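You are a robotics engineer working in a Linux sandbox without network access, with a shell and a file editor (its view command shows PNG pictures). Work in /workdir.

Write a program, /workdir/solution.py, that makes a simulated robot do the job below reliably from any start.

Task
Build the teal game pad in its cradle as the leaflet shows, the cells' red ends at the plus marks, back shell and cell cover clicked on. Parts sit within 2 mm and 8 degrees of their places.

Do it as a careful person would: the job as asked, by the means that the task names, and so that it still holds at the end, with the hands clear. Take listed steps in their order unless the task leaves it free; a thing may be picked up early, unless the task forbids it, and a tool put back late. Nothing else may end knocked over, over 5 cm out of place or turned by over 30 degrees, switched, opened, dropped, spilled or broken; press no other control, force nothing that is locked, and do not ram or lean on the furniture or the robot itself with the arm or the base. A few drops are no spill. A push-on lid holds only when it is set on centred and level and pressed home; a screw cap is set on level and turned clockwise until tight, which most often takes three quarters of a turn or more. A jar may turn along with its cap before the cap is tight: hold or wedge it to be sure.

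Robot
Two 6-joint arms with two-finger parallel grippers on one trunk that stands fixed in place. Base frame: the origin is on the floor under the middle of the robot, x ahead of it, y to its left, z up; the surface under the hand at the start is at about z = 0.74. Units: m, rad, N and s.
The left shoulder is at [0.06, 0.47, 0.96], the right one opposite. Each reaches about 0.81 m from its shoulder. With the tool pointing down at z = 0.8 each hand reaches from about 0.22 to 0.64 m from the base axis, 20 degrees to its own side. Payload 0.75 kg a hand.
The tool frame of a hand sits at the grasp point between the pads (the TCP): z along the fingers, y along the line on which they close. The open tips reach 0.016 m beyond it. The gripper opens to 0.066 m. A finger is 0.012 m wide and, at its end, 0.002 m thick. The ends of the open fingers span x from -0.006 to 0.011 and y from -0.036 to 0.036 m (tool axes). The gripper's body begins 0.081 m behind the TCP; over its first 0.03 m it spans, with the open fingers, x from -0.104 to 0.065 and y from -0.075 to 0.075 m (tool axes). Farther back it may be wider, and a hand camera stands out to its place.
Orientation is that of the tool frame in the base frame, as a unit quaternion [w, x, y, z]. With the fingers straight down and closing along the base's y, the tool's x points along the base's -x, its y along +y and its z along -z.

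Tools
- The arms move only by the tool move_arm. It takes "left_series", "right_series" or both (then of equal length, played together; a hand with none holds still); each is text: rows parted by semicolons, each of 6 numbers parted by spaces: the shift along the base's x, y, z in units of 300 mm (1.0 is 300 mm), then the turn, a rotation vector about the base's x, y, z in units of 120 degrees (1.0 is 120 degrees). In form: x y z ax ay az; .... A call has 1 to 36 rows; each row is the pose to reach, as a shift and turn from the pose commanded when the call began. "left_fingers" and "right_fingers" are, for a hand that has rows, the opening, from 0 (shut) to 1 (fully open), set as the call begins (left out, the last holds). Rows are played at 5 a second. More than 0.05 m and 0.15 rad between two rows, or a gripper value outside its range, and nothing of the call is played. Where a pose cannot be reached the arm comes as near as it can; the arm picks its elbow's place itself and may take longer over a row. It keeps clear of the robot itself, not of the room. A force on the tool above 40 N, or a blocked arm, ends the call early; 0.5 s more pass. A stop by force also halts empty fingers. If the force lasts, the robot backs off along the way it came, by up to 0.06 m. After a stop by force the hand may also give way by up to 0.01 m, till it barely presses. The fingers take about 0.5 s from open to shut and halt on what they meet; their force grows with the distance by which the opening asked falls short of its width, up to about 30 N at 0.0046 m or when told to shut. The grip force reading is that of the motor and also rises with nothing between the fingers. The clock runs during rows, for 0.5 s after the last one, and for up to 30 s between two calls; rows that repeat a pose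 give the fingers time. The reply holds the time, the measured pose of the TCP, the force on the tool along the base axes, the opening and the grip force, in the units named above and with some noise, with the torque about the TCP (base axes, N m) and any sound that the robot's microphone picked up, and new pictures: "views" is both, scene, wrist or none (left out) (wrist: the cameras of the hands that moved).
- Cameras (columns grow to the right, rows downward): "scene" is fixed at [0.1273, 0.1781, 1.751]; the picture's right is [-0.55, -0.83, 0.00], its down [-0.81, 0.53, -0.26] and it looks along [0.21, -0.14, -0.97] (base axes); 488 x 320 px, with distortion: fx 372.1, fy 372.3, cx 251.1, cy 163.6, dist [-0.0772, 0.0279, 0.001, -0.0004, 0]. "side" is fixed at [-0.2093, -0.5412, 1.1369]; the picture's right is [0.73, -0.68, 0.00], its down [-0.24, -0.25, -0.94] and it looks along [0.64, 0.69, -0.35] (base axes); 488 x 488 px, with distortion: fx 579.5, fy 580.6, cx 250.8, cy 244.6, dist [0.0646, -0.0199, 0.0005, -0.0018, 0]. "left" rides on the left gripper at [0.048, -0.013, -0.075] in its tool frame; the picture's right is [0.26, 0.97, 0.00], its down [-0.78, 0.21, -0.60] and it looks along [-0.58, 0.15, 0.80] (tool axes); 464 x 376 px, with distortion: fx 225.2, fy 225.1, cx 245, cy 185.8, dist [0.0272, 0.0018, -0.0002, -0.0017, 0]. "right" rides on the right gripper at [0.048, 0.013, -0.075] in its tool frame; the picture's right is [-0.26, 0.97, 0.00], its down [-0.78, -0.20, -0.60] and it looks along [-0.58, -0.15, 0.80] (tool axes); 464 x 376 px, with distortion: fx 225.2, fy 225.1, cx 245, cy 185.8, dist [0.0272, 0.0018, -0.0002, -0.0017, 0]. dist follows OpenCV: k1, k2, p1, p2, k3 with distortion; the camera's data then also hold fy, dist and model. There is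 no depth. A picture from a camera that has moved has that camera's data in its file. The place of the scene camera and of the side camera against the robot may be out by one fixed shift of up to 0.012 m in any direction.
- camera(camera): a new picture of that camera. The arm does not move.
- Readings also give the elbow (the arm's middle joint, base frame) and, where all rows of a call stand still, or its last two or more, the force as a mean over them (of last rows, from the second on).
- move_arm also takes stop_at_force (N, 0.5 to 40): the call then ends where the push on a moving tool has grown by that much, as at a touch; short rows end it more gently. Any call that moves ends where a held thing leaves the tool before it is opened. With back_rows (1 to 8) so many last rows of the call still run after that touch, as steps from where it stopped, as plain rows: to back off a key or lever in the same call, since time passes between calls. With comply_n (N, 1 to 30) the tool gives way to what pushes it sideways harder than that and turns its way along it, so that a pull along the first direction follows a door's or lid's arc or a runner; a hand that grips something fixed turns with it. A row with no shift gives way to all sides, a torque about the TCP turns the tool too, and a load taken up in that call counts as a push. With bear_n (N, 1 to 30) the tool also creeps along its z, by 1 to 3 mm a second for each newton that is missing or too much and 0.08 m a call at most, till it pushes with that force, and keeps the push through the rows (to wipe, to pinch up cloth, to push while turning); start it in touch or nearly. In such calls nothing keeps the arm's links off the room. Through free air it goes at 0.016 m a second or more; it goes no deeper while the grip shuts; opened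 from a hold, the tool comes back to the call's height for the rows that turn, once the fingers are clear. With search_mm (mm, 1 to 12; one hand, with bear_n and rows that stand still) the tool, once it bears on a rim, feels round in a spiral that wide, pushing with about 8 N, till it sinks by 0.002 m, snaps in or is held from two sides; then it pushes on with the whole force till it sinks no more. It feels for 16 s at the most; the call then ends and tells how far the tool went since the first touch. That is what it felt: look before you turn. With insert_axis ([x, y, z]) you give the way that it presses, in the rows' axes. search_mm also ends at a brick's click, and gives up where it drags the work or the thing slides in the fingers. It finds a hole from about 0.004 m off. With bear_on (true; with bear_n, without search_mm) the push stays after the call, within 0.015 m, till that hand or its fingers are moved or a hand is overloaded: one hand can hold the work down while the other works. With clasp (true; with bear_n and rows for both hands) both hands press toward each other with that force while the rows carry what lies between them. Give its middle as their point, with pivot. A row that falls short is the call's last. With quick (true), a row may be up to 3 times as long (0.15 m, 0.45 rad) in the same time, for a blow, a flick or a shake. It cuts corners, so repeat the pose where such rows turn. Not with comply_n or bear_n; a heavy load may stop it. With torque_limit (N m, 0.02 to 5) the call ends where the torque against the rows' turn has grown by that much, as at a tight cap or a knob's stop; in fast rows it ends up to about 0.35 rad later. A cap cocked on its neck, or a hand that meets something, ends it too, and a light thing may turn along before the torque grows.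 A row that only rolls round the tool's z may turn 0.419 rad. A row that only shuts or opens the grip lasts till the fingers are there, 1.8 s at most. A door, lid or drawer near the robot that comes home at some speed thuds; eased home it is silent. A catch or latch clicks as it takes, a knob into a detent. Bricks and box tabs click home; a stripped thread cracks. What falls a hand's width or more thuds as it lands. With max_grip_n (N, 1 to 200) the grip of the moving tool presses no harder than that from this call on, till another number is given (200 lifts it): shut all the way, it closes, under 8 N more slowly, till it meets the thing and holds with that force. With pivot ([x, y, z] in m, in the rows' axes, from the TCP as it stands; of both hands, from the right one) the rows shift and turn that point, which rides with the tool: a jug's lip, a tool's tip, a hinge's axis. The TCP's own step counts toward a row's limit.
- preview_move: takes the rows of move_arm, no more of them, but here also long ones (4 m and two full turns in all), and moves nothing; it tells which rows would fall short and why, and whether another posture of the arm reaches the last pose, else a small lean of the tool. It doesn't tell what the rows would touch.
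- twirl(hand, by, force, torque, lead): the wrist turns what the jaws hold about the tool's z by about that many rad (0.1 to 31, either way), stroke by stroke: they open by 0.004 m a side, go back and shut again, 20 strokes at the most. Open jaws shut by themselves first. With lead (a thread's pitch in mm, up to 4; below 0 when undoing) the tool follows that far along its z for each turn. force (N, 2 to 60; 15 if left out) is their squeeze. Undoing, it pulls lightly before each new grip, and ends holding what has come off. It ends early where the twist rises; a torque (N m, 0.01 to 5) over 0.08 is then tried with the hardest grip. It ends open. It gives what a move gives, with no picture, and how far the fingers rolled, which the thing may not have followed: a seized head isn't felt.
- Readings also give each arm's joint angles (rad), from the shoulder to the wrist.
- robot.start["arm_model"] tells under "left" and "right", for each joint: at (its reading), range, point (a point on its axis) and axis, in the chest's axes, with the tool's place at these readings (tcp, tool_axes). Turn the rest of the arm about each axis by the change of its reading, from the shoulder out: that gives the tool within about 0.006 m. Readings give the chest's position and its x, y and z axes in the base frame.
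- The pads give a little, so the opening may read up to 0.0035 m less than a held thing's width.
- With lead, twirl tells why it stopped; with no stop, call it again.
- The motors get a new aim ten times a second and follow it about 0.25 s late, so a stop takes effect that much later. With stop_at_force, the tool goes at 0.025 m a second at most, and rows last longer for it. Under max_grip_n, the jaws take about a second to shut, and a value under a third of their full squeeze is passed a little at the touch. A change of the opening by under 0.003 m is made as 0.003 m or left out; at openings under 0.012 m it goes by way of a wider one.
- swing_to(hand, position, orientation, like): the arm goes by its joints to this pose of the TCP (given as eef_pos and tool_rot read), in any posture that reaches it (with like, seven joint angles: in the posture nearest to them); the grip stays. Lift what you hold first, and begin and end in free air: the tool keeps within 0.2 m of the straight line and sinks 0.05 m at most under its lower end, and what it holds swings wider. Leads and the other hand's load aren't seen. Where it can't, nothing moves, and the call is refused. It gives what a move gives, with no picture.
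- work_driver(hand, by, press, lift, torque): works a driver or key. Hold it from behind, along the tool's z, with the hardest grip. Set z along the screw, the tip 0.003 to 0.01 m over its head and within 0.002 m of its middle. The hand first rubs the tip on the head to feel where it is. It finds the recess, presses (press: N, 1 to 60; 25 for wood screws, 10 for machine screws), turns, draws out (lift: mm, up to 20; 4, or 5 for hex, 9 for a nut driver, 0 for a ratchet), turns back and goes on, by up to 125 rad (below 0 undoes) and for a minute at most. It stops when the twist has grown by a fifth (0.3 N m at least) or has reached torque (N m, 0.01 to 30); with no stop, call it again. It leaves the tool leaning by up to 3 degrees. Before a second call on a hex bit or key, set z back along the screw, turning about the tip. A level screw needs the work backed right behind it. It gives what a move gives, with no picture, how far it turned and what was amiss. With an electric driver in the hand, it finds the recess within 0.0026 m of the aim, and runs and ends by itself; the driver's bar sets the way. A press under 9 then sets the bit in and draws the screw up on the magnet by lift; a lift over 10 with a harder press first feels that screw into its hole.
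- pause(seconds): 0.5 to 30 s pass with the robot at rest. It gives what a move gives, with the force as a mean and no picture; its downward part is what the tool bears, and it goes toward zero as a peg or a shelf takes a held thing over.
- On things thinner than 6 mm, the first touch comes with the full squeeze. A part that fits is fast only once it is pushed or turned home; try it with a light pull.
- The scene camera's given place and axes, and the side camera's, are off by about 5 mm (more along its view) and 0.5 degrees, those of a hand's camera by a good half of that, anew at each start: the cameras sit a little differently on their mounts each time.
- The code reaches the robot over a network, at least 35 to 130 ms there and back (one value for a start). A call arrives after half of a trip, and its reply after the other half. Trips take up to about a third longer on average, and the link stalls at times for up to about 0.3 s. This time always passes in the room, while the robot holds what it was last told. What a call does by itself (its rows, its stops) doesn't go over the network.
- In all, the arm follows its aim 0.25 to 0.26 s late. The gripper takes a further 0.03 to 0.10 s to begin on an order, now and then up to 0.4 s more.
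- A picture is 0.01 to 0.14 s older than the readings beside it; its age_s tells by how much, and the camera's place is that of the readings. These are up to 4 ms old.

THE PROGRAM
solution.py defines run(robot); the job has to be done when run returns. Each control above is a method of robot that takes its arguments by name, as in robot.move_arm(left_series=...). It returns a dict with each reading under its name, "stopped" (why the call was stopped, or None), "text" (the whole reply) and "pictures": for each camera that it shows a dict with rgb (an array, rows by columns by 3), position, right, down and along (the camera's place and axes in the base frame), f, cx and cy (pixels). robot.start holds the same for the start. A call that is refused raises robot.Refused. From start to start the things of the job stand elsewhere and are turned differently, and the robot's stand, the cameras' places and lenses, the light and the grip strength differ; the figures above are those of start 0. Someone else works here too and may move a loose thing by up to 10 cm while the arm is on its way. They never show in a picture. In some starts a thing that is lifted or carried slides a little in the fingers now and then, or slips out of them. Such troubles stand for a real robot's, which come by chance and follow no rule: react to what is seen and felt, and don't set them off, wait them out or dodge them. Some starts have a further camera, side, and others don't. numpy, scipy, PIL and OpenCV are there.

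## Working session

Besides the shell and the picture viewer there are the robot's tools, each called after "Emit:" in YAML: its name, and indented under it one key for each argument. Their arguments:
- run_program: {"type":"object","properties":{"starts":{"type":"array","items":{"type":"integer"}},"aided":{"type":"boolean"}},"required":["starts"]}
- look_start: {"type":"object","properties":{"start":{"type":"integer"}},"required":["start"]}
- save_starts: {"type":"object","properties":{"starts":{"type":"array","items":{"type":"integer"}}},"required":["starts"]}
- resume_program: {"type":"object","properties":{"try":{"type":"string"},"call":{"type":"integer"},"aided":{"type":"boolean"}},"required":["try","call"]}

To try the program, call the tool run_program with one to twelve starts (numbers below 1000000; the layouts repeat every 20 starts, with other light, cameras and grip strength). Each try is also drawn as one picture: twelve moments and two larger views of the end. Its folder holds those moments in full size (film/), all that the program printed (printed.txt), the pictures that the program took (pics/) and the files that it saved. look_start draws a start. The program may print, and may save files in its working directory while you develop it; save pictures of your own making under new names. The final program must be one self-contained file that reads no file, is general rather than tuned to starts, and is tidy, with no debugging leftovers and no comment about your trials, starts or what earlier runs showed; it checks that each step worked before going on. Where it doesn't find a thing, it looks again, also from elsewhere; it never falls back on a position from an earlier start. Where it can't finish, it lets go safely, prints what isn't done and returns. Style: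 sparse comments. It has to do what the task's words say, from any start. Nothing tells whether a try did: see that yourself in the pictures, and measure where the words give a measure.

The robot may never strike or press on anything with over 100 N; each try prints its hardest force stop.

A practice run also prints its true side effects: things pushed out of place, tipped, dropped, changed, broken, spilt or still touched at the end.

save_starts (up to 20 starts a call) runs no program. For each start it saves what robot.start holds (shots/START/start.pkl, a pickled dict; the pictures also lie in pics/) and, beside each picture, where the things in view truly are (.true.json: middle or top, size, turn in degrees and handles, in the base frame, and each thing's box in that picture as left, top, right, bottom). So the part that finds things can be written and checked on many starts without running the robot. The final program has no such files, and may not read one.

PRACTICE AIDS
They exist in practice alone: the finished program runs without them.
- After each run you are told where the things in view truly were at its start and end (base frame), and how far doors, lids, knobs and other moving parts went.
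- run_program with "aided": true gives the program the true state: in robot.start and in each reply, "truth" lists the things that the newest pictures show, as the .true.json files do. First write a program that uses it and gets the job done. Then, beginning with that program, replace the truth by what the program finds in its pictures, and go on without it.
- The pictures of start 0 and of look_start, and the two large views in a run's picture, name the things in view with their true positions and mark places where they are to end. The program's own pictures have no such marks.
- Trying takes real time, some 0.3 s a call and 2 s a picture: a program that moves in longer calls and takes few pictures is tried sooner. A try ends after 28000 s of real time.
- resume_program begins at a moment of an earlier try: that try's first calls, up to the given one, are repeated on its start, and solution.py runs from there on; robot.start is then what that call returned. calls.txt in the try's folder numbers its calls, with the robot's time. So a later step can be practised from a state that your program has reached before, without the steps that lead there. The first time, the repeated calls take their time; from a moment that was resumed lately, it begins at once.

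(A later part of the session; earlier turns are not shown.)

```bash
cd /workdir && cat src/i_job.py dev/rec.py dev/logs.py dev/show.py dev/sv.py
```

```text
# ---------------------------------------------------------------- the job

SHELL_FLOOR = TABLE + 14.6
OVERVIEW = ((270, 330, -15), (420, 330, -10), (540, 330, 5), (520, 130, 10), (420, 90, -10), (270, 90, -15))
SHELL_VIEWS = ((50, 10, 0, 210), (165, 10, 15, 180), (100, 0, -20, 160), (-20, -15, -15, 160), (-85, 0, 20, 170), (-160, 20, 0, 160))
SURVEY = ((150, 270), (0, 270), (-150, 270), (-150, 130), (-150, 0), (150, 130), (150, 0),
          (170, -140), (170, -280), (110, -390), (0, -270), (-20, -400), (-150, -400), (-150, -270), (-150, -140), (0, -140))
PROBES = ((0, 0, 0), (0, 0, 0), (0.7, 0, 2), (-0.7, 0, -2), (0, 0.7, -2), (0, -0.7, 2), (1.3, 0, -4), (-1.3, 0, 4), (0, 1.3, 4), (0, -1.3, -4))


def slanted(azimuth, slant):
    return spin(Z * np.radians(azimuth)) @ spin(-Y * np.radians(slant)) @ -Z


def landmark(find):
    kind, T = find.thing.kind, settled(find.thing)
    return T, looseness(kind, T, 30, 0.5, 0.2, 10), [seen for seen in find.sightings if seen.support > 0.45]


def repose(views):
    for view in views:
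        view.pose = view.arm.tool_at(view.q) @ view.arm.mount


class Job:
    def __init__(self, robot):
        self.robot = robot
        self.arms = [Arm(robot, side) for side in ('left', 'right')]
        self.busy = self.front = self.mat = self.bare = self.width = None
        self.things, self.last_seen = [], {}

    # ------------------------------------------------------------ looking

    def use(self, arm):
        if self.busy not in (None, arm):
            self.busy.travel(self.busy.home)
        self.busy = arm

    def view_from(self, arm, T):
        self.use(arm)
        arm.travel(T, look=True, opening=FULL_GAP)
        return arm.picture

    def view_of(self, target, distance=160, ray=slanted(0, 12)):
        options = [(*viewpoint(arm, target, distance, ray), arm) for arm in self.arms]
        _, T, arm = min(options, key=lambda option: option[0] + 0.7 * (option[2] is not self.busy))
        return self.view_from(arm, T)

    def survey(self):
        """Calibrates the arms and cameras on the front shell and on the parts that it finds."""
        for arm in self.arms:
            arm.swing(arm.joints_for(arm.home))
        views = []
        for arm in self.arms[::-1]:
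            own = [self.view_from(arm, aimed((x, -arm.sign * y, 925), 0, lean)) for x, y, lean in OVERVIEW]
            arm.mount = measure_mount(own, arm.nominal_mount)
            for view in own:
                mask_fingers(view, arm.mount, view.gap)
            views += own
        repose(views)
        self.set_mat(views)
        shell = self.find_shell(views)
        for x, y in SURVEY:
            views.append(self.view_of(np.r_[self.mat + (x, y), TABLE], 190))
        self.things = [self.front, Thing(CRADLE, self.front.pose, local=np.eye(4))]
        marks = find_parts(views, self.mat, self.things, [[SQUARE, CELL, CROSS, MOTOR, KEYS['pink'], KEYS['purple']]])
        self.move_shell(calibrate(self.arms, [shell] + [landmark(find) for find in marks if find.score > 0.45])[0])
        trace('calib2', self.front.pose[:3, 3], heading(self.front.pose), [a.errors * 1000 for a in self.arms])  # dev
        repose(views)
        self.set_mat(views)
        groups = [[BACK], [BOARD, SQUARE, COVER], [NARROW, CELL, CROSS], [SHOULDER, MOTOR, MENU, *KEYS.values()]]
        self.things += [find.thing for find in find_parts(views, self.mat, self.things, groups)]
        dump(what='survey', mat=self.mat, front=self.front.pose, things=[(t.kind.name, t.pose) for t in self.things], arms=[(a.mount, a.errors) for a in self.arms])  # dev

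    def set_mat(self, views):
        self.mat, self.bare = find_mat(views)
        for arm in self.arms:
            arm.mat = self.mat

    def find_shell(self, views):
        """Looks at the front shell from all round with both hands and returns it as a landmark."""
        area = np.linalg.norm(BENCH - self.mat, axis=2) < 65
        spots = likely_spots(views, FRONT, [lifted(np.eye(4), SHELL_FLOOR - TABLE)], area, 1)
        if not spots:
            raise Setback('the front shell is not on the mat')
        T = expected = turned(Z, -90, spots[0][0][:3, 3])
        trace('mat', self.mat, 'shell', T[:3, 3])  # dev
        prior, seen = doubt(30, 0.5, 0.1, 5), []
        for arm in self.arms:
            outward = np.degrees(np.arctan2(*(T[:3, 3] - arm.shoulder)[1::-1]))
            for roll, lean, side, distance in SHELL_VIEWS * 2:
                count = sum(s.picture.arm is arm for s in seen)
                if count == len(SHELL_VIEWS):
                    break
                ray = spin(Z * np.radians(outward)) @ spin(X * np.radians(side)) @ slanted(0, lean + 15)
                view = self.view_from(arm, viewpoint(arm, T[:3, 3], distance, ray, outward + roll)[1])
                views.append(view)
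                guesses = [lifted(T, rise) @ turned(Z, yaw) for yaw in ((-9, -6, -3, 0, 3, 6, 9) if count < 3 else (0,))
                           for rise in ((-10, 0, 10) if count < 1 else (0,))]
                start = max((sweep(view, FRONT.shape, U, 40 if count < 2 else 12) for U in guesses), key=lambda item: item[0])[1]
                sighting = fit(view, FRONT.shape, start, doubt(30, 30, 10, 10), (6, 4, 3, 2, 1.5, 1, 0.8, 0.8))
                trace('shell', arm.side, sighting.support, sighting.count)  # dev
                if sighting.support > 0.45 and sighting.count > 150:
                    seen.append(sighting)
                    T, = calibrate(self.arms, [(expected, prior, seen)])
            if count < 3:
                raise Setback('the front shell cannot be made out')
        repose(views)
        self.front = Thing(FRONT, T, local=np.eye(4))
        trace('calib', T[:3, 3], heading(T), [a.errors * 1000 for a in self.arms])  # dev
        return expected, prior, seen

    def move_shell(self, T):
        for thing in self.things:
            if thing.local is not None:
                thing.pose = T @ thing.local

    def sight(self, picture, thing, prior, radius=0.0, mean=None):
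        others = screens(self.things, thing)
        start = sweep(picture, thing.kind.shape, thing.pose, radius, others)[1] if radius else thing.pose
        seen = fit(picture, thing.kind.shape, start, prior, (3, 2, 1.5, 1, 0.8, 0.8), others, thing.pose if mean is None else mean)
        shown(seen, thing)  # dev
        return seen

    def watch_base(self, arm, kind, radius=0.0):
        base = next(thing for thing in self.things if thing.kind is kind and thing.local is not None)
        seen = self.sight(arm.picture, base, doubt(3, 2, 0.3, 1) if radius else doubt(0.7, 0.5, 0.2, 0.3), radius, levelled(base.pose))
        trace('   base', seen.support, seen.count, difference(seen.pose, base.pose) * [1, 1, 1, 57, 57, 57])  # dev
        if seen.support > 0.35 and seen.count > 50:
            self.move_shell(seen.pose @ inverse(base.local))

    def watch_load(self, arm, loose=0.5):
        """Checks that the hand still has its load, and finds how it sits between the fingers."""
        thing, axes = arm.load, both(arm.tool[:3, :3])
        if not arm.holds(self.width):
            raise Setback(f'the {thing.kind.name} left the fingers')
        thing.pose = arm.tool @ arm.hold
        for slack, radius in ((loose, 0), (4, 5)):
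            prior = axes @ np.diag(np.r_[slack, 0.5, slack, np.radians([0.6, 2 * slack, 0.6])] ** -2.0) @ axes.T
            seen = self.sight(arm.picture, thing, prior + looseness(thing.kind, thing.pose, 99, 99, 99, 99), radius)
            trace('   held', seen.support, seen.count, axes.T @ difference(seen.pose, thing.pose) * [1, 1, 1, 57, 57, 57])  # dev
            if seen.support > 0.4:
                thing.pose, arm.hold = seen.pose, inverse(arm.tool) @ seen.pose
                break

    def forget(self, thing):
        self.things.remove(thing)
        self.last_seen[thing.kind] = thing.middle

    def seek(self, kind):
        """Looks for a part close to where it was last, then round about, then over the whole bench."""
        near = np.r_[self.last_seen.get(kind, self.mat)[:2], TABLE]
        rounds = [(60, [(near, 160, slanted(azimuth, 18)) for azimuth in (60, -60)]),
                  (170, [(near + spin(Z * k * np.pi / 3) @ X * 85, 170, slanted(0, 12)) for k in range(6)]),
                  (999, [(np.r_[self.mat + at, TABLE], 180, slanted(0, 12)) for at in SURVEY])]
        views = []
        for radius, looks in rounds[0 if kind in self.last_seen else 2:]:
            views += [self.view_of(np.maximum(target, (TRUNK + 30, -999, 0)), *look) for target, *look in looks]
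            area = search_area(self.mat, [thing for thing in self.things if thing.local is None])
            finds = search(views, kind, self.things, area * (np.linalg.norm(BENCH - near[:2], axis=2) < radius), True)
            trace('seek', kind.name, radius, *[f'{f.score:.2f}@{f.thing.middle.round()} up{f.thing.pose[2, 2]:.2f}' for f in finds[:3]])  # dev
            if finds and finds[0].score > (0.5 if radius < 999 else 0.35):
                self.things.append(finds[0].thing)
                return
        raise Setback(f'no {kind.name} is to be seen')

    def free_spots(self, thing):
        """Spots of bare mat with room for the thing and the fingers, each nearest to a handy place."""
        taken = cv2.blur(self.bare, (5, 5)) < 0.35
        taken |= (abs(BENCH - self.mat) > MAT / 2).any(2)
        for other in self.things:
            if other is not thing:
                taken[bench_cells(carry(other.pose, other.kind.shape.skin[0]))] = True
        room = PITCH * cv2.distanceTransform((~taken).astype(np.uint8), cv2.DIST_L2, 5)
        spots = BENCH[room >= min(thing.kind.shape.radius + 18, 0.9 * room.max())]
        return [spots[np.linalg.norm(spots - handy, axis=1).argmin()] for handy in ((310, 0), (350, 150), (350, -150), (450, 260), (450, -260))]

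    # ------------------------------------------------------------ handling

    def pick(self, plan):
        arm, thing, kind = plan.arm, plan.thing, plan.thing.kind
        self.use(arm)
        known = thing.pose = plan.pick @ inverse(plan.grasp)
        prior = looseness(kind, known, 8, *((2, 3) if kind is BOARD else (0.5, 0.5)), 8)
        top = carry(known, kind.shape.corners)[:, 2].max() - carry(plan.pick, TIP)[2]
        arm.travel(lifted(plan.pick, top + 28), look=True, opening=plan.width + PICK_STROKE + 3, max_grip_n=kind.squeeze)
        for height, radius in ((top + 7, 10), (0, 2), (0, 0), (0, 0), (None, 0)):
            seen = self.sight(arm.picture, thing, prior, radius, known)
            score = seen.support * np.sqrt(paint(arm.picture, kind.shape, seen.pose, screens(self.things, thing)))
            trace('   see', score, seen.support, seen.count, difference(seen.pose, thing.pose) * [1, 1, 1, 57, 57, 57])  # dev
            if score > 0.3 and seen.count > 25:
                thing.pose = seen.pose
            elif radius > 2:
                self.forget(thing)
                raise Setback(f'the {kind.name} is not where it was')
            miss = both(arm.tool[:3, :3]).T @ difference(thing.pose @ plan.grasp, arm.tool)
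            if height is None or (abs(miss[:3]) < (1.2, 1.5, 0.8)).all():
                break
            arm.go(lifted(thing.pose @ plan.grasp, height), 5 if radius else 1, look=True, opening=plan.width + PICK_STROKE)
        arm.stay(6, opening=0)
        trace('   gap', arm.gap, plan.width, arm.reply[arm.side + '_grasp_force'], 'miss', miss * [1, 1, 1, 57, 57, 57])  # dev
        if not arm.holds(plan.width) or abs(miss[2]) > 3:
            self.forget(thing)
            self.let_go(arm, max(arm.gap, plan.width) + 6)
            raise Setback(f'the grip on the {kind.name} failed')
        arm.load, arm.hold, self.width = thing, nudged(inverse(plan.grasp), miss * (1, 0, 1, 0, 1, 0)), plan.width
        arm.go(lifted(arm.tool, 20), 6, look=True)
        self.watch_load(arm, 1)

    def let_go(self, arm, opening):
        arm.stay(4, opening=opening)
        arm.load = None
        arm.go(lifted(arm.tool, 30), 5, free=False, look=True)

    def put_down(self, arm, goal):
        thing = arm.load
        arm.travel(lifted(goal @ inverse(arm.hold), 12), look=True)
        self.watch_load(arm)
        arm.go(lifted(goal @ inverse(arm.hold), -0.7), 2.5, free=False)
        thing.pose = shifted(goal, (arm.tool @ arm.hold - goal)[:3, 3] * (1, 1, 0))
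        self.let_go(arm, self.width + 8)

    def set_aside(self, arm):
        goals = np.array([turned(Z, yaw, (*spot, TABLE)) @ arm.load.kind.rests[0] @ S for spot in self.free_spots(arm.load)
                          for yaw in range(0, 360, 15) for S in arm.load.kind.symmetries[:1 + 23 * (arm.load.kind is CELL)]])
        tools = goals @ inverse(arm.hold)
        self.put_down(arm, goals[(strain(arm, tools) + strain(arm, lifted(tools, 65)) + 10 * tools[:, 2, 2]).argmin()])

    def insert(self, arm, step, seat):
        """Steers the load into its seat by eye, with light pushes; where it stands on a rim, it tries beside."""
        thing = arm.load

        def tool(height, offset=(0, 0, 0)):
            return self.front.pose @ shifted(turned(Z, offset[2] * (thing.kind.turns != ROUND) / max(1, thing.kind.shape.radius / 20), seat[:3, 3])
                                             @ pose(turn=seat[:3, :3]), (*offset[:2], height)) @ inverse(arm.hold)

        def look(radius=0.0):
            self.watch_load(arm)
            self.watch_base(arm, step.base, radius)
            error = difference(inverse(self.front.pose) @ thing.pose, seat)
            trace('  ERR', error * [1, 1, 1, 57, 57, 57], arm.force)  # dev
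            return error[:3]

        if thing.kind is BACK:
            arm.travel(tool(30, (0, -50, 0)), look=True)
            look(5)
        arm.travel(tool(step.stroke + 22), look=True)
        look(0 if thing.kind is BACK else 5)
        arm.go(tool(step.stroke + 8), 4, look=True)
        look()
        for attempt, offset in enumerate(PROBES):
            if attempt:
                arm.go(tool(step.stroke + 5, offset), 3, free=False)
            for _ in range(3):
                arm.go(tool(step.stroke + 1.5, offset), 1.5, look=True)
                if np.linalg.norm(look()[:2] - offset[:2]) < 0.55:
                    break
            aim = np.array(offset, float)
            for slide in range(2):
                arm.go(tool(step.stroke - 2.5 if slide else -1.5, aim), 1, rest=2, free=False, look=True)
                error = look()
                trace(' PUSH', step.kind.name, attempt, slide, error)  # dev
                if error[2] < 0.55 * step.stroke or step.force and np.linalg.norm(error[:2]) < 1:
                    return
                aim[:2] -= np.clip(error[:2] - offset[:2], -1.5, 1.5)
        raise Setback(f'the {thing.kind.name} does not go in')

    def press(self, thing, force):
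        """Presses straight down on the middle of a seated part with the fingertips."""
        kind = thing.kind
        top = np.r_[thing.middle[:2], carry(thing.pose, kind.shape.corners)[:, 2].max()]
        yaws = {BACK: (0, 180), CELL: (90, 270)}.get(kind, range(0, 360, 30))
        tools = np.array([aimed(top, heading(self.front.pose) + 90 + yaw, lean) @ pose(-TIP) for yaw in yaws for lean in range(-40, 41, 4)])
        costs = np.array([strain(arm, tools) + strain(arm, lifted(tools, 40)) + 30 * tools[:, 2, 2] + (arm is not self.busy) for arm in self.arms])
        which, k = np.unravel_index(costs.argmin(), costs.shape)
        arm, local = self.arms[which], inverse(self.front.pose) @ tools[k]
        self.use(arm)
        arm.travel(lifted(tools[k], 25), look=True, opening={BACK: FULL_GAP, CELL: 4}.get(kind, 0))
        self.watch_base(arm, BOARD if kind is CELL else BACK if kind in (BACK, COVER) else FRONT, 4)
        arm.go(lifted(self.front.pose @ local, 6), 4)
        for push in (8, 14, 20, force):  # dev
            before = arm.tool  # dev
            with contextlib.suppress(Setback):
                arm.stay(12, bear_n=push, insert_axis=[0, 0, -1], look=True)
            trace(' PRESS', kind.name, push, difference(arm.tool, self.front.pose @ local) * [1, 1, 1, 57, 57, 57], arm.force)  # dev
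        arm.lose_aim()
        arm.travel(lifted(tools[k], 30), look=True)

    def seated(self, thing, picture):
        """Whether the part lies in its seat; in doubt it is looked at from two more sides."""
        kind = thing.kind
        seen = self.sight(picture, thing, looseness(kind, thing.pose, 0.4, 4, 3, 3), 2)
        error = difference(seen.pose, thing.pose)
        trace(' CHECK', kind.name, seen.support, seen.count, both(self.front.pose[:3, :3]).T @ error * [1, 1, 1, 57, 57, 57])  # dev
        return True

    def place(self, plan, step):
        arm, thing = plan.arm, plan.thing
        seat = inverse(self.front.pose) @ plan.put @ inverse(plan.grasp)
        self.insert(arm, step, seat)
        self.let_go(arm, plan.width + RELEASE_STROKE + 0.5)
        thing.step, thing.local = step, seat
        self.move_shell(self.front.pose)
        self.watch_base(arm, step.base, 2)
        self.seated(thing, arm.picture)
        if step.force:
            self.press(thing, step.force)
            self.watch_base(self.busy, step.base, 2)
            self.seated(thing, self.busy.picture)

    def advance(self, step, tries):
        loose = [thing for thing in self.things if thing.kind is step.kind and thing.local is None]
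        if not loose:
            return self.seek(step.kind)
        goal = self.front.pose @ step.seat
        plan = min((plan_transfer(self.arms, self.things, thing, goal, lambda: self.free_spots(thing), 3 + 2 * tries) for thing in loose),
                   key=lambda plan: plan.cost)
        trace('STEP', step.kind.name, plan.arm.side, plan.cost, 'seat' if plan.seats else 'relay', 'lean', angle(plan.pick[:3, 2], -Z), angle(plan.put[:3, 2], -Z), plan.thing.middle, 'width', plan.width)  # dev
        if not np.isfinite(plan.cost):
            raise Setback(f'the {step.kind.name} cannot be reached')
        self.pick(plan)
        if plan.seats:
            self.place(plan, step)
        else:
            self.put_down(plan.arm, plan.put @ inverse(plan.grasp))

    def recover(self):
        """Leaves the working hand empty, with its load put down or noted as lost."""
        arm = self.busy
        arm.stay(2)
        if arm.load and arm.holds(self.width):
            self.set_aside(arm)
        elif arm.load:
            arm.load.pose = arm.tool @ arm.hold
            self.forget(arm.load)
            self.let_go(arm, self.width + 4)

    def open_steps(self):
        return [step for step in STEPS if not any(thing.step is step for thing in self.things)]

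    def build(self):
        tries = dict.fromkeys(STEPS, 0)
        while self.open_steps() and tries[step := self.open_steps()[0]] < 8:
            checkpoint(self)  # dev
            try:
                if self.busy.load:
                    self.recover()
                self.advance(step, tries[step])
            except (Setback, self.robot.Refused) as setback:
                print(f'{step.kind.name}: {setback}')
                trace('SETBACK', setback)  # dev
            tries[step] += 1


def run(robot):
    robot = Recorder(robot)  # dev
    job = Job(robot)
    if restore(job): job.survey = lambda: 0  # dev
    job.survey()
    job.build()
    job.busy.travel(job.busy.home)
    print('Not done:', [step.kind.name for step in job.open_steps()])
    print('real', round(time.time() - _T0), 'cpu', round(time.process_time()), 'sim', job.busy.reply['clock'])  # dev


import os, pickle, time
_T0 = time.time()
_CALLS = [0]
def trace(*a):
    with open('trace.txt', 'a') as f:
        with np.printoptions(precision=2, suppress=True, linewidth=200):
            print(f'[{_CALLS[0]}]', *[round(float(x), 2) if isinstance(x, (float, np.floating)) else x for x in a], file=f)
def dump(**k):
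    with open('log.pkl', 'ab') as f: pickle.dump(dict(call=_CALLS[0], **k), f)
def record(arm, path, free):
    dump(what='follow', side=arm.side, path=np.array(path), free=free, q=arm.q, aim=arm.aim, drift=arm.drift.copy(), seen=arm.picture is not None, errors=arm.errors.copy(), force=arm.force)
def slim(r):
    r = {k: v for k, v in r.items() if k not in ('text',)}
    if r.get('pictures'): r['pictures'] = {n: {k: v for k, v in p.items() if k != 'rgb'} for n, p in r['pictures'].items()}
    return r
class Recorder:
    def __init__(self, robot):
        self.robot, self.start, self.Refused = robot, robot.start, robot.Refused
        dump(what='start', reply=slim(robot.start))
    def __getattr__(self, name):
        def call(**k):
            r = getattr(self.robot, name)(**k); _CALLS[0] += 1
            dump(what='call', name=name, args=k, reply=slim(r))
            extra = {k: v for k, v in r.items() if v and not k.startswith(('left_', 'right_', 'chest', 'clock', 'text', 'pictures', 'truth', 'stops so')) and 'joints allow' not in k}
            if extra: trace(extra)
            return r
        return call
def shown(sighting, thing, why=''):
    dump(what='sight', side=sighting.picture.arm.side, kind=thing.kind.name, camera=sighting.camera, pose=sighting.pose, support=sighting.support, count=sighting.count, why=why, mount=sighting.picture.arm.mount, gap=sighting.picture.gap)

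KINDS = {k.name: k for k in [*KEYS.values(), MENU, CROSS, MOTOR, SHOULDER, SQUARE, NARROW, BOARD, CELL, BACK, COVER, FRONT, CRADLE]}
_ARM = ('mount', 'errors', 'encoder_bias', 'drift', 'drift_doubt', 'opening', 'hold', 'aim', 'astray', 'mat', 'q')
def checkpoint(job):
    state = dict(clock=job.busy.reply['clock'], busy=job.arms.index(job.busy), mat=job.mat, bare=(job.bare * 255).astype(np.uint8), width=job.width,
                 things=[(t.kind.name, t.pose, STEPS.index(t.step) if t.step else None, t.local) for t in job.things],
                 last={k.name: v for k, v in job.last_seen.items()},
                 arms=[({k: getattr(a, k) for k in _ARM}, job.things.index(a.load) if a.load else None) for a in job.arms])
    os.makedirs('states', exist_ok=True)
    with open(f'states/{_CALLS[0]}.pkl', 'wb') as f: pickle.dump(state, f)
def load_state(job, state):
    job.things = [Thing(KINDS[n], T, None if s is None else STEPS[s], L) for n, T, s, L in state['things']]
    job.front, job.mat, job.bare, job.width = job.things[0], state['mat'], state['bare'].astype(np.float32) / 255, state['width']
    job.busy, job.last_seen = job.arms[state['busy']], {KINDS[k]: v for k, v in state['last'].items()}
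    for a, (d, load) in zip(job.arms, state['arms']):
        a.__dict__.update(d); a.load = None if load is None else job.things[load]
def restore(job):
    if job.robot.start['clock'] < 1: return False
    import glob
    s = os.getcwd().split('_start')[-1].split('_')[0]
    for f in sorted(glob.glob(f'../*_start{s}*/states/*.pkl'), reverse=True):
        state = pickle.load(open(f, 'rb'))
        if abs(state['clock'] - job.robot.start['clock']) < 0.02:
            load_state(job, state); _CALLS[0] = int(os.path.basename(f)[:-4]); trace('restored', f); return True
    raise SystemExit('no state')
exec(open('/workdir/dev/eng.py').read())
def readlog(run):
    out=[]
    with open(f'/workdir/runs/{run}/log.pkl','rb') as f:
        while True:
            try: out.append(pickle.load(f))
            except EOFError: break
    return out
def dummy_arm(side):
    a=Arm.__new__(Arm);a.side=side;a.sign=-1 if side=='left' else 1;a.shoulder=np.array([60.0, -470.0 * a.sign, 960.0]);a.errors=np.zeros(6)
    along = unit([-0.577, -0.1528 * a.sign, 0.8024]);right = unit(np.cross(along, Z))
    a.nominal_mount = pose((48.2, 12.7 * a.sign, -74.7), np.c_[right, np.cross(along, right), along]);a.mount=a.nominal_mount
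    return a
def logpic(run,call,side,L=None,mount=None,camera=None,gap=None):
    c=[l for l in L if l['what']=='call' and l['call']==call][0]
    s=dict(c['reply']['pictures'][side]);n=sum(1 for l in L if l['what']=='call' and l['call']<=call and side in (l['reply'].get('pictures') or {}))
    files=sorted(glob.glob(f'/workdir/runs/{run}/pics/*_{side}.png'),key=lambda f:int(f.split('/')[-1].split('_')[0]))
    if not files[0].split('/')[-1].startswith('000'): n-=1
    s['rgb']=cv2.imread(files[n])[:,:,::-1].copy()
    p=Picture(s);p.gap=1000*c['reply'][side+'_finger_gap']
    if camera is not None: p.pose=camera
    if mount is not None: mask_fingers(p,mount,p.gap)
    return p
exec(open('/workdir/dev/logs.py').read())
K={k.name:k for k in [*KEYS.values(),MENU,CROSS,MOTOR,SHOULDER,SQUARE,NARROW,BOARD,CELL,BACK,COVER,FRONT]}
def show(run,cs,s=3,half=(70,60),cols=4,full=False,plain=False):
    L=readlog(run);ims=[]
    for c in cs:
        S=[l for l in L if l['what']=='sight' and l['call']==c]
        call=[l for l in L if l['what']=='call' and l['call']==c][0]
        side=S[0]['side'] if S else next(iter(call['reply']['pictures']))
        mount=S[0]['mount'] if S else [l for l in L if l['what']=='sight' and l['side']==side][0]['mount']
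        p=logpic(run,c,side,L,mount,S[0]['camera'] if S else None)
        items=[(K[l['kind']].shape,inverse(p.pose)@l['pose']) for l in S]
        tip=p.project(carry(inverse(mount),TIP))
        f=np.vstack([np.linspace(a,b,8) for a,b in zip(finger_section(16.5),np.roll(finger_section(16.5),2,0))])
        items.append(p.project(carry(inverse(mount),on_fingers(f,p.gap).reshape(-1,3))))
        box=None if full else np.r_[tip-half,tip+half]-[0,15,0,15]
        ims.append(label(draw(p,[] if plain else items,s,box),f'{c} '+' '.join(f"{l['why']}:{l['support']:.2f}" for l in S)))
    tile(ims,cols)
if __name__=='__main__':
    a=sys.argv;o=eval('dict('+(a[3] if len(a)>3 else '')+')');show(a[1],eval(a[2]),**o)
exec(open('/workdir/dev/logs.py').read())
KINDS = {k.name: k for k in [*KEYS.values(), MENU, CROSS, MOTOR, SHOULDER, SQUARE, NARROW, BOARD, CELL, BACK, COVER, FRONT, CRADLE]}
def survey_of(run):
    L=readlog(run);S=[l for l in L if l['what']=='survey'][0];A={k:dummy_arm(k) for k in('left','right')}
    for a,(m,e) in zip(A.values(),S['arms']): a.mount,a.errors,a.mat=m,e,S['mat']
    V=[]
    for l in L:
        if l['what']=='call' and l['call']<=S['call']:
            for side in l['reply'].get('pictures') or {}:
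                a=A[side];p=logpic(run,l['call'],side,L,a.mount);p.arm=a;p.q=a.backward(p.read@inverse(a.nominal_mount));p.pose=a.tool_at(p.q)@a.mount;p.call=l['call'];V.append(p)
    return A,V,S,[Thing(KINDS[n],T) for n,T in S['things']]
def ortho(V,box=(130,780,-520,520),z=742,s=1):
    xs,ys=np.arange(box[1],box[0],-1/s),np.arange(box[3],box[2],-1/s);G=np.stack([*np.meshgrid(xs,ys,indexing='ij'),np.full((len(xs),len(ys)),z)],-1)
    acc=np.zeros(G.shape);W=np.zeros(G.shape[:2])
    for p in V:
        uv=p.pixels(G);d=G-p.pose[:3,3];n=np.linalg.norm(d,axis=2);w=p.clear(uv)*(carry(inverse(p.pose),G)[...,2]>30)*(-d[...,2]/n)**6*(200/n)**2
        acc+=w[...,None]*sample(p.smooth,uv);W+=w
    return (acc/np.maximum(W,1e-12)[...,None])[...,::-1].astype(np.uint8)
def plot(V,things,box=(150,780,-520,520),s=1.2):
    im=ortho(V,box,750,s);px=lambda P:np.c_[(box[3]-P[:,1])*s,(box[1]-P[:,0])*s].astype(np.int32)
    for t in things:
        cv2.polylines(im,[cv2.convexHull(px(carry(t.pose,t.kind.shape.corners)))],1,(0,0,255));cv2.putText(im,t.kind.name[:6],px(t.middle[None])[0]+(8,-8),0,.4,(0,255,255))
    return im
def crops(V,t,n=4,size=190):
    out=[]
    for p in ranked(V,t.middle,t.kind.shape.radius,[])[:n]:
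        u=p.pixels(t.middle);h=(t.kind.shape.radius*1.2+6)*225/np.linalg.norm(p.pose[:3,3]-t.middle)
        im=draw(p,[(t.kind.shape,inverse(p.pose)@t.pose)],size/2/h,np.r_[u-h,u+h],gam=.9)
        out.append(label(cv2.resize(im,(size,size)),f'{p.call} p{paint(p,t.kind.shape,t.pose):.2f} s{fit(p,t.kind.shape,t.pose,doubt(.5,.5,.3,1.5),(1.5,1)).support:.2f}'))
    return out
if __name__=='__main__':
    ims=[]
    for r in sys.argv[1:]:
        A,V,S,T=survey_of(r);ims.append(plot(V,T))
    tile(ims,1 if len(ims)<3 else 2)
```

```bash
cd /workdir && ls runs && cat runs/013_start46/trace.txt | cut -c1-170 | sed -n 1,140p
```

```text
002_start7
003_start0
004_start0
005_start0
006_start0
007_start10
007_start11
007_start6
007_start8
008_start0
008_start11
008_start6
008_start9
009_start20
009_start21
009_start22
009_start23
009_start24
009_start25
009_start26
009_start28
009_start29
009_start31
010_start20
010_start26
010_start28
010_start29
011_start0
011_start1
011_start2
011_start3
012_start6
013_start46
[8] mount 0.95 [ 4.09  1.77 -3.69  0.07  0.33 -0.03]
[15] mount 0.93 [ 1.04  0.62 -0.21 -0.18 -0.29 -0.08]
[15] mat [378. -20.] shell [380.  -26.  754.6]
[16] shell left 0.5 593
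[18] shell left 0.75 519
[20] shell left 0.8 403
[21] shell left 0.74 599
[22] shell left 0.72 403
[23] shell left 0.79 575
[25] shell right 0.71 429
[26] shell right 0.81 587
[27] shell right 0.74 422
[28] shell right 0.74 415
[29] shell right 0.81 408
[30] shell right 0.8 445
[30] calib [377.49  -3.18 754.6 ] -89.49 [array([-15.72,  -5.7 ,   0.1 ,  25.99,  17.87,  33.07]), array([-30.74,  -5.53,   5.22,  86.42, -21.5 , -19.59])]
[48] found square pad 0.32*@[363 203 756] 0.28*@[362 268 757]
[48] found cell 0.81*@[230  69 745] 0.81*@[ 277 -132  745]
[48] found cross key 0.64*@[ 411 -199  748]
[48] found motor 0.73*@[ 317 -180  749] 0.67*@[ 262 -219  750] 0.33@[220  83 745] 0.29@[233  66 753]
[48] found pink key 0.75*@[202  21 747]
[48] found purple key 0.61*@[451  80 748]
[48] calib2 [377.06  -2.72 755.5 ] -89.78 [array([-14.84, -10.77,   5.85,  24.  ,  15.45,  30.19]), array([-30.08,  -6.76,   4.33,  87.64, -20.18, -13.64])]
[48] found back shell 0.47*@[495 -35 756]
[48] found board 0.68*@[468 168 759]
[48] found square pad 0.31*@[362 203 756] 0.28*@[362 269 757]
[48] found cover 0.37*@[542 285 742] 0.32@[495 -37 740] 0.30@[545  30 741]
[48] found narrow pad 0.40*@[363 151 756]
[48] found cell 0.81*@[230  70 746] 0.81*@[ 276 -132  745]
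[48] found cross key 0.68*@[ 412 -199  747]
[48] found shoulder key 0.76*@[ 301 -283  746] 0.29*@[444 309 745]
[48] found motor 0.74*@[ 316 -179  750] 0.68*@[ 262 -219  751]
[48] found menu key 0.74*@[ 228 -241  746] 0.37@[ 374 -143  748] 0.32*@[ 230 -323  746]
[48] found pink key 0.76*@[202  22 747]
[48] found orange key 0.82*@[ 424 -149  747] 0.32@[ 220 -463  745]
[48] found purple key 0.61*@[450  80 749]
[48] found white key 0.74*@[ 374 -143  747] 0.52@[ 228 -241  746] 0.41@[ 229 -324  746]
[48] STEP pink key right 4.33 seat lean 24.03 24.03 [201.62  22.44 747.22] width 10.9
[49]    see 0.7 0.7 64 [ 0.14  0.87  0.05  0.03  0.04 -0.  ]
[50]    see 0.57 0.69 80 [ 0.21 -0.01  0.12 -0.05 -0.04  0.  ]
[51]    see 0.4 0.7 79 [-0.09 -0.01  0.03  0.01 -0.01  0.  ]
[52]    gap 9.5 10.9 18.7 miss [-0.23  0.63  0.38 -0.2  -0.09  0.08]
[53]    held 0.7 32 [ 0.96 -0.07  0.07  0.   -0.15  0.  ]
[54]    held 0.71 31 [ 0.02  0.   -0.07  0.02  0.08  0.01]
[54]    base 0.78 311 [0.44 0.96 0.1  0.08 0.12 0.01]
[54]   ERR [ 0.57  1.02 28.63  0.24  0.08 -0.48] [0.8 1.6 1.3]
[55]    held 0.72 31 [ 0.04 -0.01 -0.03  0.02  0.08  0.01]
[55]    base 0.79 315 [ 0.08 -0.04 -0.03  0.04 -0.05 -0.03]
[55]   ERR [-0.15  0.7  14.44 -0.04 -0.13 -0.05] [-4.1 -5.3  1.4]
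[56]    held 0.71 31 [ 0.04 -0.01 -0.02  0.01  0.08  0.01]
[56]    base 0.79 301 [-0.16 -0.15  0.21  0.01 -0.   -0.  ]
[56]   ERR [-0.63 -1.07  6.95  0.17 -0.08  0.27] [1.4 1.  1.6]
[57]    held 0.71 29 [-0.   -0.   -0.02  0.02  0.11  0.01]
[57]    base 0.78 582 [ 0.25  0.15 -0.09  0.07  0.02  0.01]
[57]   ERR [ 0.24 -1.34  6.55 -0.4   0.02 -0.07] [2.3 2.  1.3]
[58]    held 0.72 30 [ 0.01  0.04 -0.02  0.02  0.09  0.01]
[58]    base 0.77 303 [-0.13 -0.05 -0.02 -0.06 -0.   -0.  ]
[58]   ERR [ 0.21  0.54  6.83  0.05  0.2  -0.01] [-1.4 -3.4  0.1]
[59]    held 0.69 28 [ 0.08 -0.03  0.    0.01  0.07  0.01]
[59]    base 0.78 581 [ 0.22  0.62  0.06  0.05  0.01 -0.02]
[59]   ERR [-1.69  1.02  6.25  0.43  0.49  0.13] [ -5.9 -11.9   9. ]
[59]  PUSH pink key 0 0 [-1.69  1.02  6.25]
[60]    held 0.62 27 [ 0.14 -0.09  0.03 -0.01 -0.07 -0.  ]
[60]    base 0.77 588 [-0.26 -0.67 -0.28  0.02  0.01  0.01]
[60]   ERR [-1.37  0.67  5.95  0.02  0.36 -0.02] [4.5 5.7 2.6]
[60]  PUSH pink key 0 1 [-1.37  0.67  5.95]
[62]    held 0.67 32 [ 0.05 -0.05 -0.01 -0.   -0.   -0.  ]
[62]    base 0.77 597 [-0.66 -0.31  0.05 -0.05 -0.01  0.03]
[62]   ERR [-1.35  0.55  8.94  0.16  0.32  0.21] [ 3.1  4.7 -0.2]
[63]    held 0.67 32 [ 0.01 -0.   -0.01  0.01  0.03  0.  ]
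[63]    base 0.79 313 [ 0.23 -0.03  0.02  0.   -0.02 -0.01]
[63]   ERR [ 1.2  -0.66  7.43 -0.16 -0.19  0.4 ] [1.7 4.1 0.4]
[64]    held 0.68 31 [-0.03  0.03 -0.    0.01  0.02  0.  ]
[64]    base 0.78 313 [ 0.05  0.21  0.12 -0.01 -0.    0.  ]
[64]   ERR [ 0.38  0.21  8.23 -0.04 -0.15 -0.13] [-1.8 -3.3  1.8]
[65]    held 0.61 27 [ 0.05 -0.07  0.03 -0.    0.07 -0.  ]
[65]    base 0.78 588 [-0.1   0.79  0.15  0.03  0.04 -0.02]
[65]   ERR [-1.08  0.75  5.79  0.16  0.53 -0.32] [-1.9 -4.5  9.7]
[65]  PUSH pink key 1 0 [-1.08  0.75  5.79]
[66]    held 0.6 28 [0.15 0.05 0.07 0.02 0.05 0.01]
[66]    base 0.77 595 [ 0.03 -0.5  -0.07  0.01 -0.02 -0.02]
[66]   ERR [-0.71  0.67  5.34  0.15  0.35 -0.13] [ 0.3 -1.6  6.3]
[66]  PUSH pink key 1 1 [-0.71  0.67  5.34]
[68]    held 0.63 31 [ 0.09 -0.03  0.02  0.    0.06  0.  ]
[68]    base 0.78 309 [-0.05 -0.49 -0.14 -0.03 -0.02  0.03]
[68]   ERR [-0.17  0.75  9.21  0.23  0.38 -0.02] [0.4 1.  0.9]
[69]    held 0.66 31 [ 0.02 -0.02  0.    0.01  0.11  0.  ]
[69]    base 0.78 311 [ 0.02  0.23  0.18 -0.01  0.    0.  ]
[69]   ERR [1.28 0.34 6.27 0.12 0.05 0.02] [-4.9 -7.   1. ]
[70]    held 0.66 31 [ 0.02 -0.01 -0.01  0.01  0.11  0.  ]
[70]    base 0.79 314 [ 0.19  0.12 -0.1  -0.01 -0.    0.  ]
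[70]   ERR [ 0.89 -0.29  6.64 -0.04  0.05  0.02] [-4.  -7.3  1.4]
[71]    held 0.6 25 [-0.05 -0.02 -0.02  0.01  0.12  0.  ]
[71]    base 0.77 306 [ 0.14  0.83 -0.07  0.03 -0.   -0.02]
[71]   ERR [ 0.06 -0.08  3.85  0.02  0.11  0.1 ] [ -7.2 -12.7   7.8]
[71]  PUSH pink key 2 0 [ 0.06 -0.08  3.85]
[72]    held 0.69 33 [-0.07 -0.02 -0.02  0.01  0.12  0.  ]
[72]    base 0.77 307 [ 0.   -0.44 -0.02 -0.04  0.01 -0.01]
[72]   ERR [ 0.68  0.27  3.37  0.08  0.06 -0.03] [ 1.4  1.6 -0.9]
[72]  PUSH pink key 2 1 [0.68 0.27 3.37]
[74]    held 0.68 33 [ 0.05 -0.01  0.02  0.01  0.07  0.  ]
[74]    base 0.78 309 [ 0.15  0.3   0.12  0.   -0.01  0.01]
[74]   ERR [-1.03 -0.65  9.63 -0.15  0.12 -0.06] [1.6 0.1 0.6]
[75]    held 0.64 29 [-0.05  0.01 -0.01  0.01  0.12  0.  ]
[75]    base 0.77 308 [ 0.28 -0.12 -0.01 -0.01  0.01  0.  ]
[75]   ERR [-0.36  0.17  5.56  0.09 -0.02 -0.04] [-4.  -6.8  2.8]
[76]    held 0.66 29 [-0.05 -0.08 -0.03 -0.01  0.07 -0.  ]
[76]    base 0.76 303 [ 0.18  0.12  0.05 -0.01 -0.    0.  ]
[76]   ERR [-1.15  0.96  5.56  0.35  0.29 -0.01] [ -7.6 -15.1  11.7]
[76]  PUSH pink key 3 0 [-1.15  0.96  5.56]
[77]    held 0.65 29 [-0.02 -0.   -0.01  0.01  0.07  0.  ]
[77]    base 0.76 302 [-0.33  0.13  0.    0.01  0.02 -0.  ]
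[77]   ERR [-1.14  0.92  5.54  0.02  0.4  -0.15] [ 0.6 -2.4  6.5]
[77]  PUSH pink key 3 1 [-1.14  0.92  5.54]
[79]    held 0.69 34 [ 0.05 -0.04  0.    0.    0.05  0.  ]
[79]    base 0.76 311 [-0.5   0.22 -0.15 -0.02 -0.01  0.04]
[79]   ERR [-1.89  2.65 10.96  0.26  0.43 -0.2 ] [-4.9 -6.   0.2]
[80]    held 0.71 34 [ 0.   -0.03 -0.01  0.    0.07  0.  ]
[80]    base 0.78 318 [-0.03 -0.54  0.18  0.04 -0.01 -0.02]
[80]   ERR [ 1.18 -0.87  5.02  0.04 -0.4   0.36] [2.4 1.  2. ]
[81]    held 0.71 34 [0.03 0.   0.   0.01 0.05 0.  ]
[81]    base 0.78 313 [-0.06 -0.1  -0.1  -0.03  0.    0.  ]
[81]   ERR [-1.19  0.99  8.66 -0.28  0.22  0.02] [-2.2 -1.9  0.3]
[82]    held 0.63 29 [ 0.02  0.04 -0.02  0.01  0.04  0.01]
[82]    base 0.77 305 [ 0.13  0.1  -0.09 -0.    0.01 -0.03]
[82]   ERR [-0.88  1.38  5.24  0.09  0.5   0.1 ] [-4.  -7.5 11.4]
[82]  PUSH pink key 4 0 [-0.88  1.38  5.24]
[83]    held 0.63 30 [ 0.03  0.02 -0.02  0.02  0.06  0.01]
[83]    base 0.78 304 [-0.02 -0.09 -0.04 -0.    0.01  0.01]
[83]   ERR [-0.9   1.3   5.22  0.02  0.56  0.02] [5.9 5.2 7.2]
[83]  PUSH pink key 4 1 [-0.9   1.3   5.22]
[85]    held 0.64 33 [ 0.06  0.05 -0.02  0.02  0.03  0.01]
[85]    base 0.77 315 [-0.15  0.25  0.12  0.01 -0.02 -0.01]
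[85]   ERR [-0.68 -0.17  9.25  0.18  0.28  0.14] [-2.4 -4.6  3. ]
[86]    held 0.69 33 [ 0.01 -0.01 -0.03  0.01  0.05  0.  ]
[86]    base 0.76 304 [-0.1  -0.24  0.02  0.    0.    0.04]
[86]   ERR [ 0.95 -1.38  4.98 -0.35 -0.25 -0.3 ] [-4.7 -7.3  1.3]
[87]    held 0.65 33 [ 0.    0.   -0.03  0.01  0.04  0.  ]
[87]    base 0.77 318 [-0.    0.01 -0.3   0.02 -0.01 -0.03]
[87]   ERR [ 0.41 -0.79  5.63 -0.03 -0.21  0.17] [ 0.2  0.2 -2.1]
```

View /workdir/runs/013_start46/film.png

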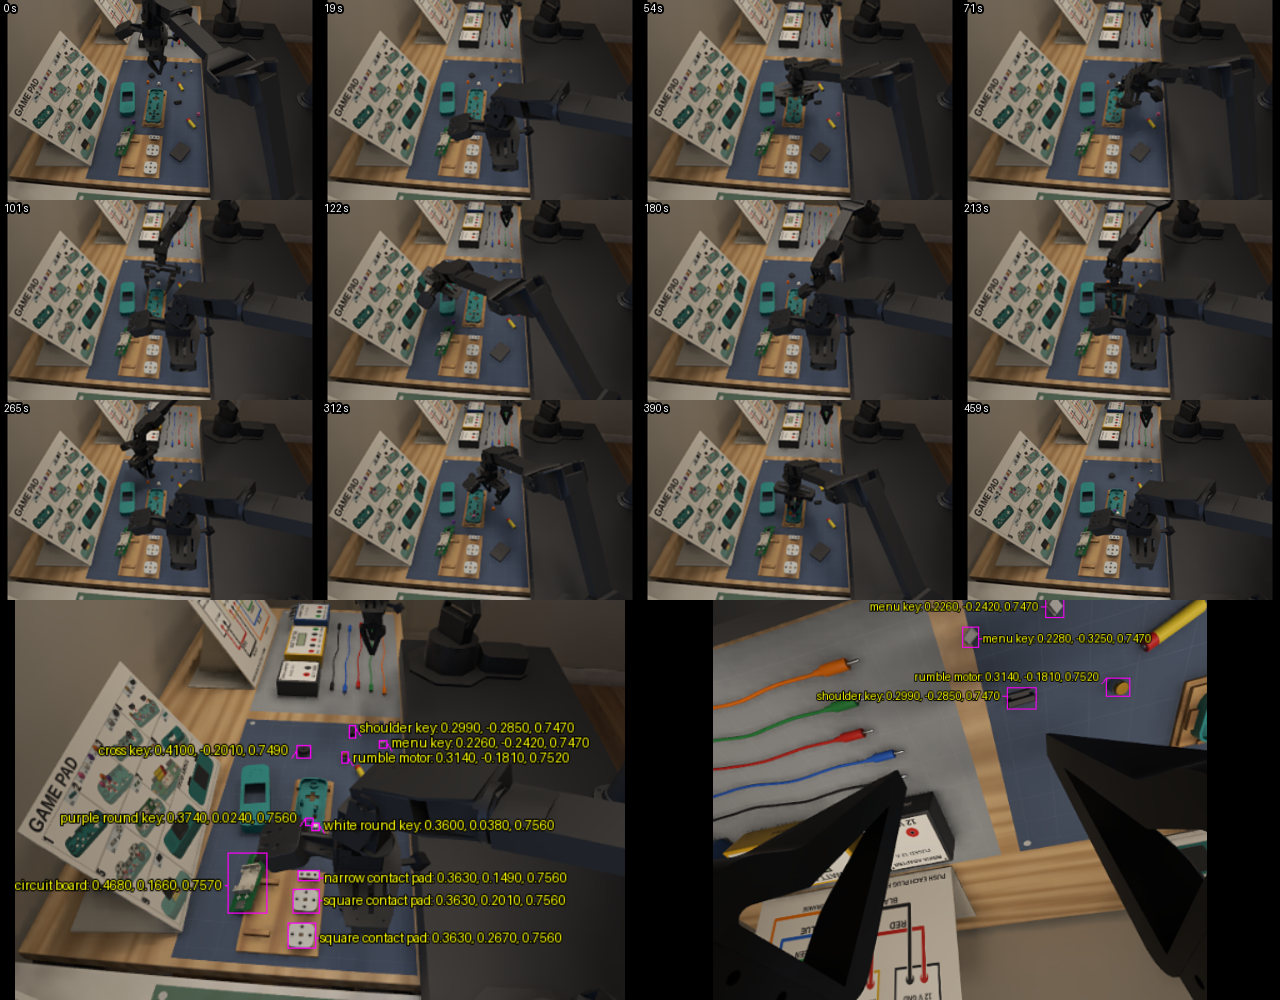

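```bash
cd /workdir && cat dev/eng.py
```

```text
import sys,glob,pickle,json,time
for _f in sorted(glob.glob('/workdir/src/*.py')):
    exec(compile(open(_f).read(),_f,'exec'))
def trace(*a): pass
def record(*a): pass
def shown(*a): pass
np.set_printoptions(precision=2,suppress=True,linewidth=200)
def getviews(run):
    out=[]
    for l in pickle.load(open(f'/workdir/runs/{run}/log.pkl','rb')):
        if l['tag']=='view':
            p=Picture(l['r']['pictures'][l['side']]);p.side=l['side'];p.r=l['r'];p.cmd=l['cmd'];p.run=run;p.gap=l['r'][l['side']+'_finger_gap']*1000;out.append(p)
    return out
def loadpic(path):
    c=json.load(open(path.replace('.png','.json')));c['rgb']=cv2.imread(path)[:,:,::-1].copy();return Picture(c)
def draw(p,items,s=3,box=None,gam=0.7,col=(0,0,255),rot=True):
    im=(255*(p.rgb[:,:,::-1]/255.)**gam).astype(np.uint8)
    x0,y0,x1,y1=[int(v) for v in box] if box is not None else (0,0,*p.size)
    M=np.array([[s,0,-s*x0+(s-1)/2],[0,s,-s*y0+(s-1)/2]],float)
    im=cv2.warpAffine(im,M,(int((x1-x0)*s),int((y1-y0)*s)),flags=cv2.INTER_CUBIC)
    for it in items:
        if isinstance(it,tuple):
            sh,T=it[:2];k=visible_edges(p,sh,T,it[2] if len(it)>2 else ());uv=p.project(carry(T,sh.points[k]))
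        else: uv=it
        for u in uv@M[:,:2].T+M[:,2]:
            if 0<=u[0]<im.shape[1]-1 and 0<=u[1]<im.shape[0]-1: im[int(u[1]):int(u[1])+2,int(u[0]):int(u[0])+2]=col
    return im[::-1,::-1].copy() if rot else im
def tile(ims,cols,out='/workdir/tmp/a.png'):
    H=max(i.shape[0] for i in ims);W=max(i.shape[1] for i in ims)
    ims=[cv2.copyMakeBorder(i,0,H-i.shape[0],0,W-i.shape[1],0) for i in ims]
    while len(ims)%cols: ims.append(ims[0]*0)
    cv2.imwrite(out,np.vstack([np.hstack(ims[i:i+cols]) for i in range(0,len(ims),cols)]))
def label(im,t): cv2.putText(im,str(t),(3,14),0,0.5,(0,255,255),1);return im
def darkmask(p):
    s=cv2.GaussianBlur(p.rgb.astype(np.float32),(0,0),1.2);mx=s.max(2);mn=s.min(2)
    m=((mx<np.percentile(mx,90)*0.5)&(mx-mn<0.3*mx+4)).astype(np.uint8)
    m=cv2.morphologyEx(m,cv2.MORPH_OPEN,np.ones((7,7)));p.masked=cv2.dilate(m,np.ones((7,7)))
def simplefit(p,sh,T,spreads=(5,3,2,1.3,1,0.8),others=(),sig=(30,30,30,.2,.2,.2)):
    T0=T;I=np.diag(1/np.array(sig,float)**2)
    for sp in spreads:
        k=visible_edges(p,sh,T,others)
        if len(k)<8: return T,0,0
        for it in range(3):
            r,w,J=edge_equations(p,T,sh.points[k],sh.tangents[k],sp)
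            d=np.zeros(6);e=difference(T0,T)
            for _ in range(3):
                W=w/(1+((r-J@d)/(0.6*sp))**2)**2
                d=np.linalg.solve(J.T@(J*W[:,None])+I,J.T@(W*r)+I@e)
            T=nudged(T,d)
    return T,float((w*(abs(r)<0.7)).mean()),len(k)
_Shape=Shape
_memo={'rec':None,'play':None}
def _along(self,a,b):
    if _memo['play'] is not None: n=next(_memo['play'])
    else:
        n=max(1,round(np.linalg.norm(b-a)/self.spacing))
        if _memo['rec'] is not None: _memo['rec'].append(n)
    return a+(b-a)*((np.arange(n)+0.5)/n)[:,None]
Shape._along=_along
def parjac(mk,par,free):
    _memo['rec']=[];sh=mk(par);cnt=_memo['rec'];_memo['rec']=None;D=[]
    for f in free:
        for e in (0.004,-0.004):
            try:
                q=dict(par);q[f]+=e;_memo['play']=iter(cnt);s2=mk(q);d=(s2.all_points-sh.all_points)[sh.kept]/e;break
            except (StopIteration,ValueError): pass
            finally: _memo['play']=None
        D.append(d)
    return sh,np.stack(D,-1) if D else np.zeros(sh.points.shape+(0,))
def fitpar(mk,par,free,obs,spreads,verbose=True,sig=1.0):
    """obs: list of [picture,T,(prior mean T, info 6x6) or None, others]"""
    par=dict(par)
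    for sp in spreads:
        sh,D=parjac(mk,par,free);n=len(free);H=np.eye(n)/sig**2*30;g=np.zeros(n);keep=[];scs=[]
        for o in obs:
            p,T=o[0],o[1];k=visible_edges(p,sh,T,o[3] if len(o)>3 else ());k=distinct_edges(p,sh,T,k) if len(k) else k
            if len(k)<10: keep.append(None);continue
            r,w,J=edge_equations(p,T,sh.points[k],sh.tangents[k],sp)
            Jp=np.einsum('ni,nik->nk',J[:,:3]@T[:3,:3],D[k]);W=w/(1+(r/(0.7*sp))**2)**2
            A=J.T@(J*W[:,None])+np.diag([.01]*3+[30]*3);b=J.T@(W*r)
            if len(o)>2 and o[2] is not None: A=A+o[2][1];b=b+o[2][1]@difference(o[2][0],T)
            B=J.T@(Jp*W[:,None]);Ai=np.linalg.inv(A)
            H+=Jp.T@(Jp*W[:,None])-B.T@Ai@B;g+=Jp.T@(W*r)-B.T@Ai@b;keep.append((Ai,b,B));scs.append((w*(abs(r)<.6)).mean())
        d=np.linalg.solve(H,g)
        for f,x in zip(free,d): par[f]=round(float(par[f]+x),3)
        for o,kp in zip(obs,keep):
            if kp: o[1]=nudged(o[1],kp[0]@(kp[1]-kp[2]@d))
        if verbose: print(sp,round(np.mean(scs),3),round(abs(d).max(),2) if n else 0,end=' | ')
    print('\n',par);print('sd',{f:round(float(x),2) for f,x in zip(free,np.sqrt(np.diag(np.linalg.inv(H))))})
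    return par
class _R: pass
def loadrun(run):
    L=pickle.load(open(f'/workdir/runs/{run}/log.pkl','rb'));r=_R();r.start=L[0]['r']
    arms={k:Arm(r,k) for k in ('left','right')};out=[]
    for l in L:
        p=arms[l['side']].note(l['r'])
        if p is not None: p.tag=l['tag'];p.l=l;p.side=l['side'];p.run=run;out.append(p)
    return arms,out
def ticks(im,s,box,step=20):
    for x in range(int(box[0])//step*step,int(box[2]),step):
        X_=int((x-box[0])*s+(s-1)/2);cv2.line(im,(X_,0),(X_,6),(0,255,255));cv2.putText(im,str(x),(X_-10,18),0,.35,(0,255,255))
    for y in range(int(box[1])//step*step,int(box[3]),step):
        Y_=int((y-box[1])*s+(s-1)/2);cv2.line(im,(0,Y_),(6,Y_),(0,255,255));cv2.putText(im,str(y),(8,Y_+4),0,.35,(0,255,255))
    return im
```

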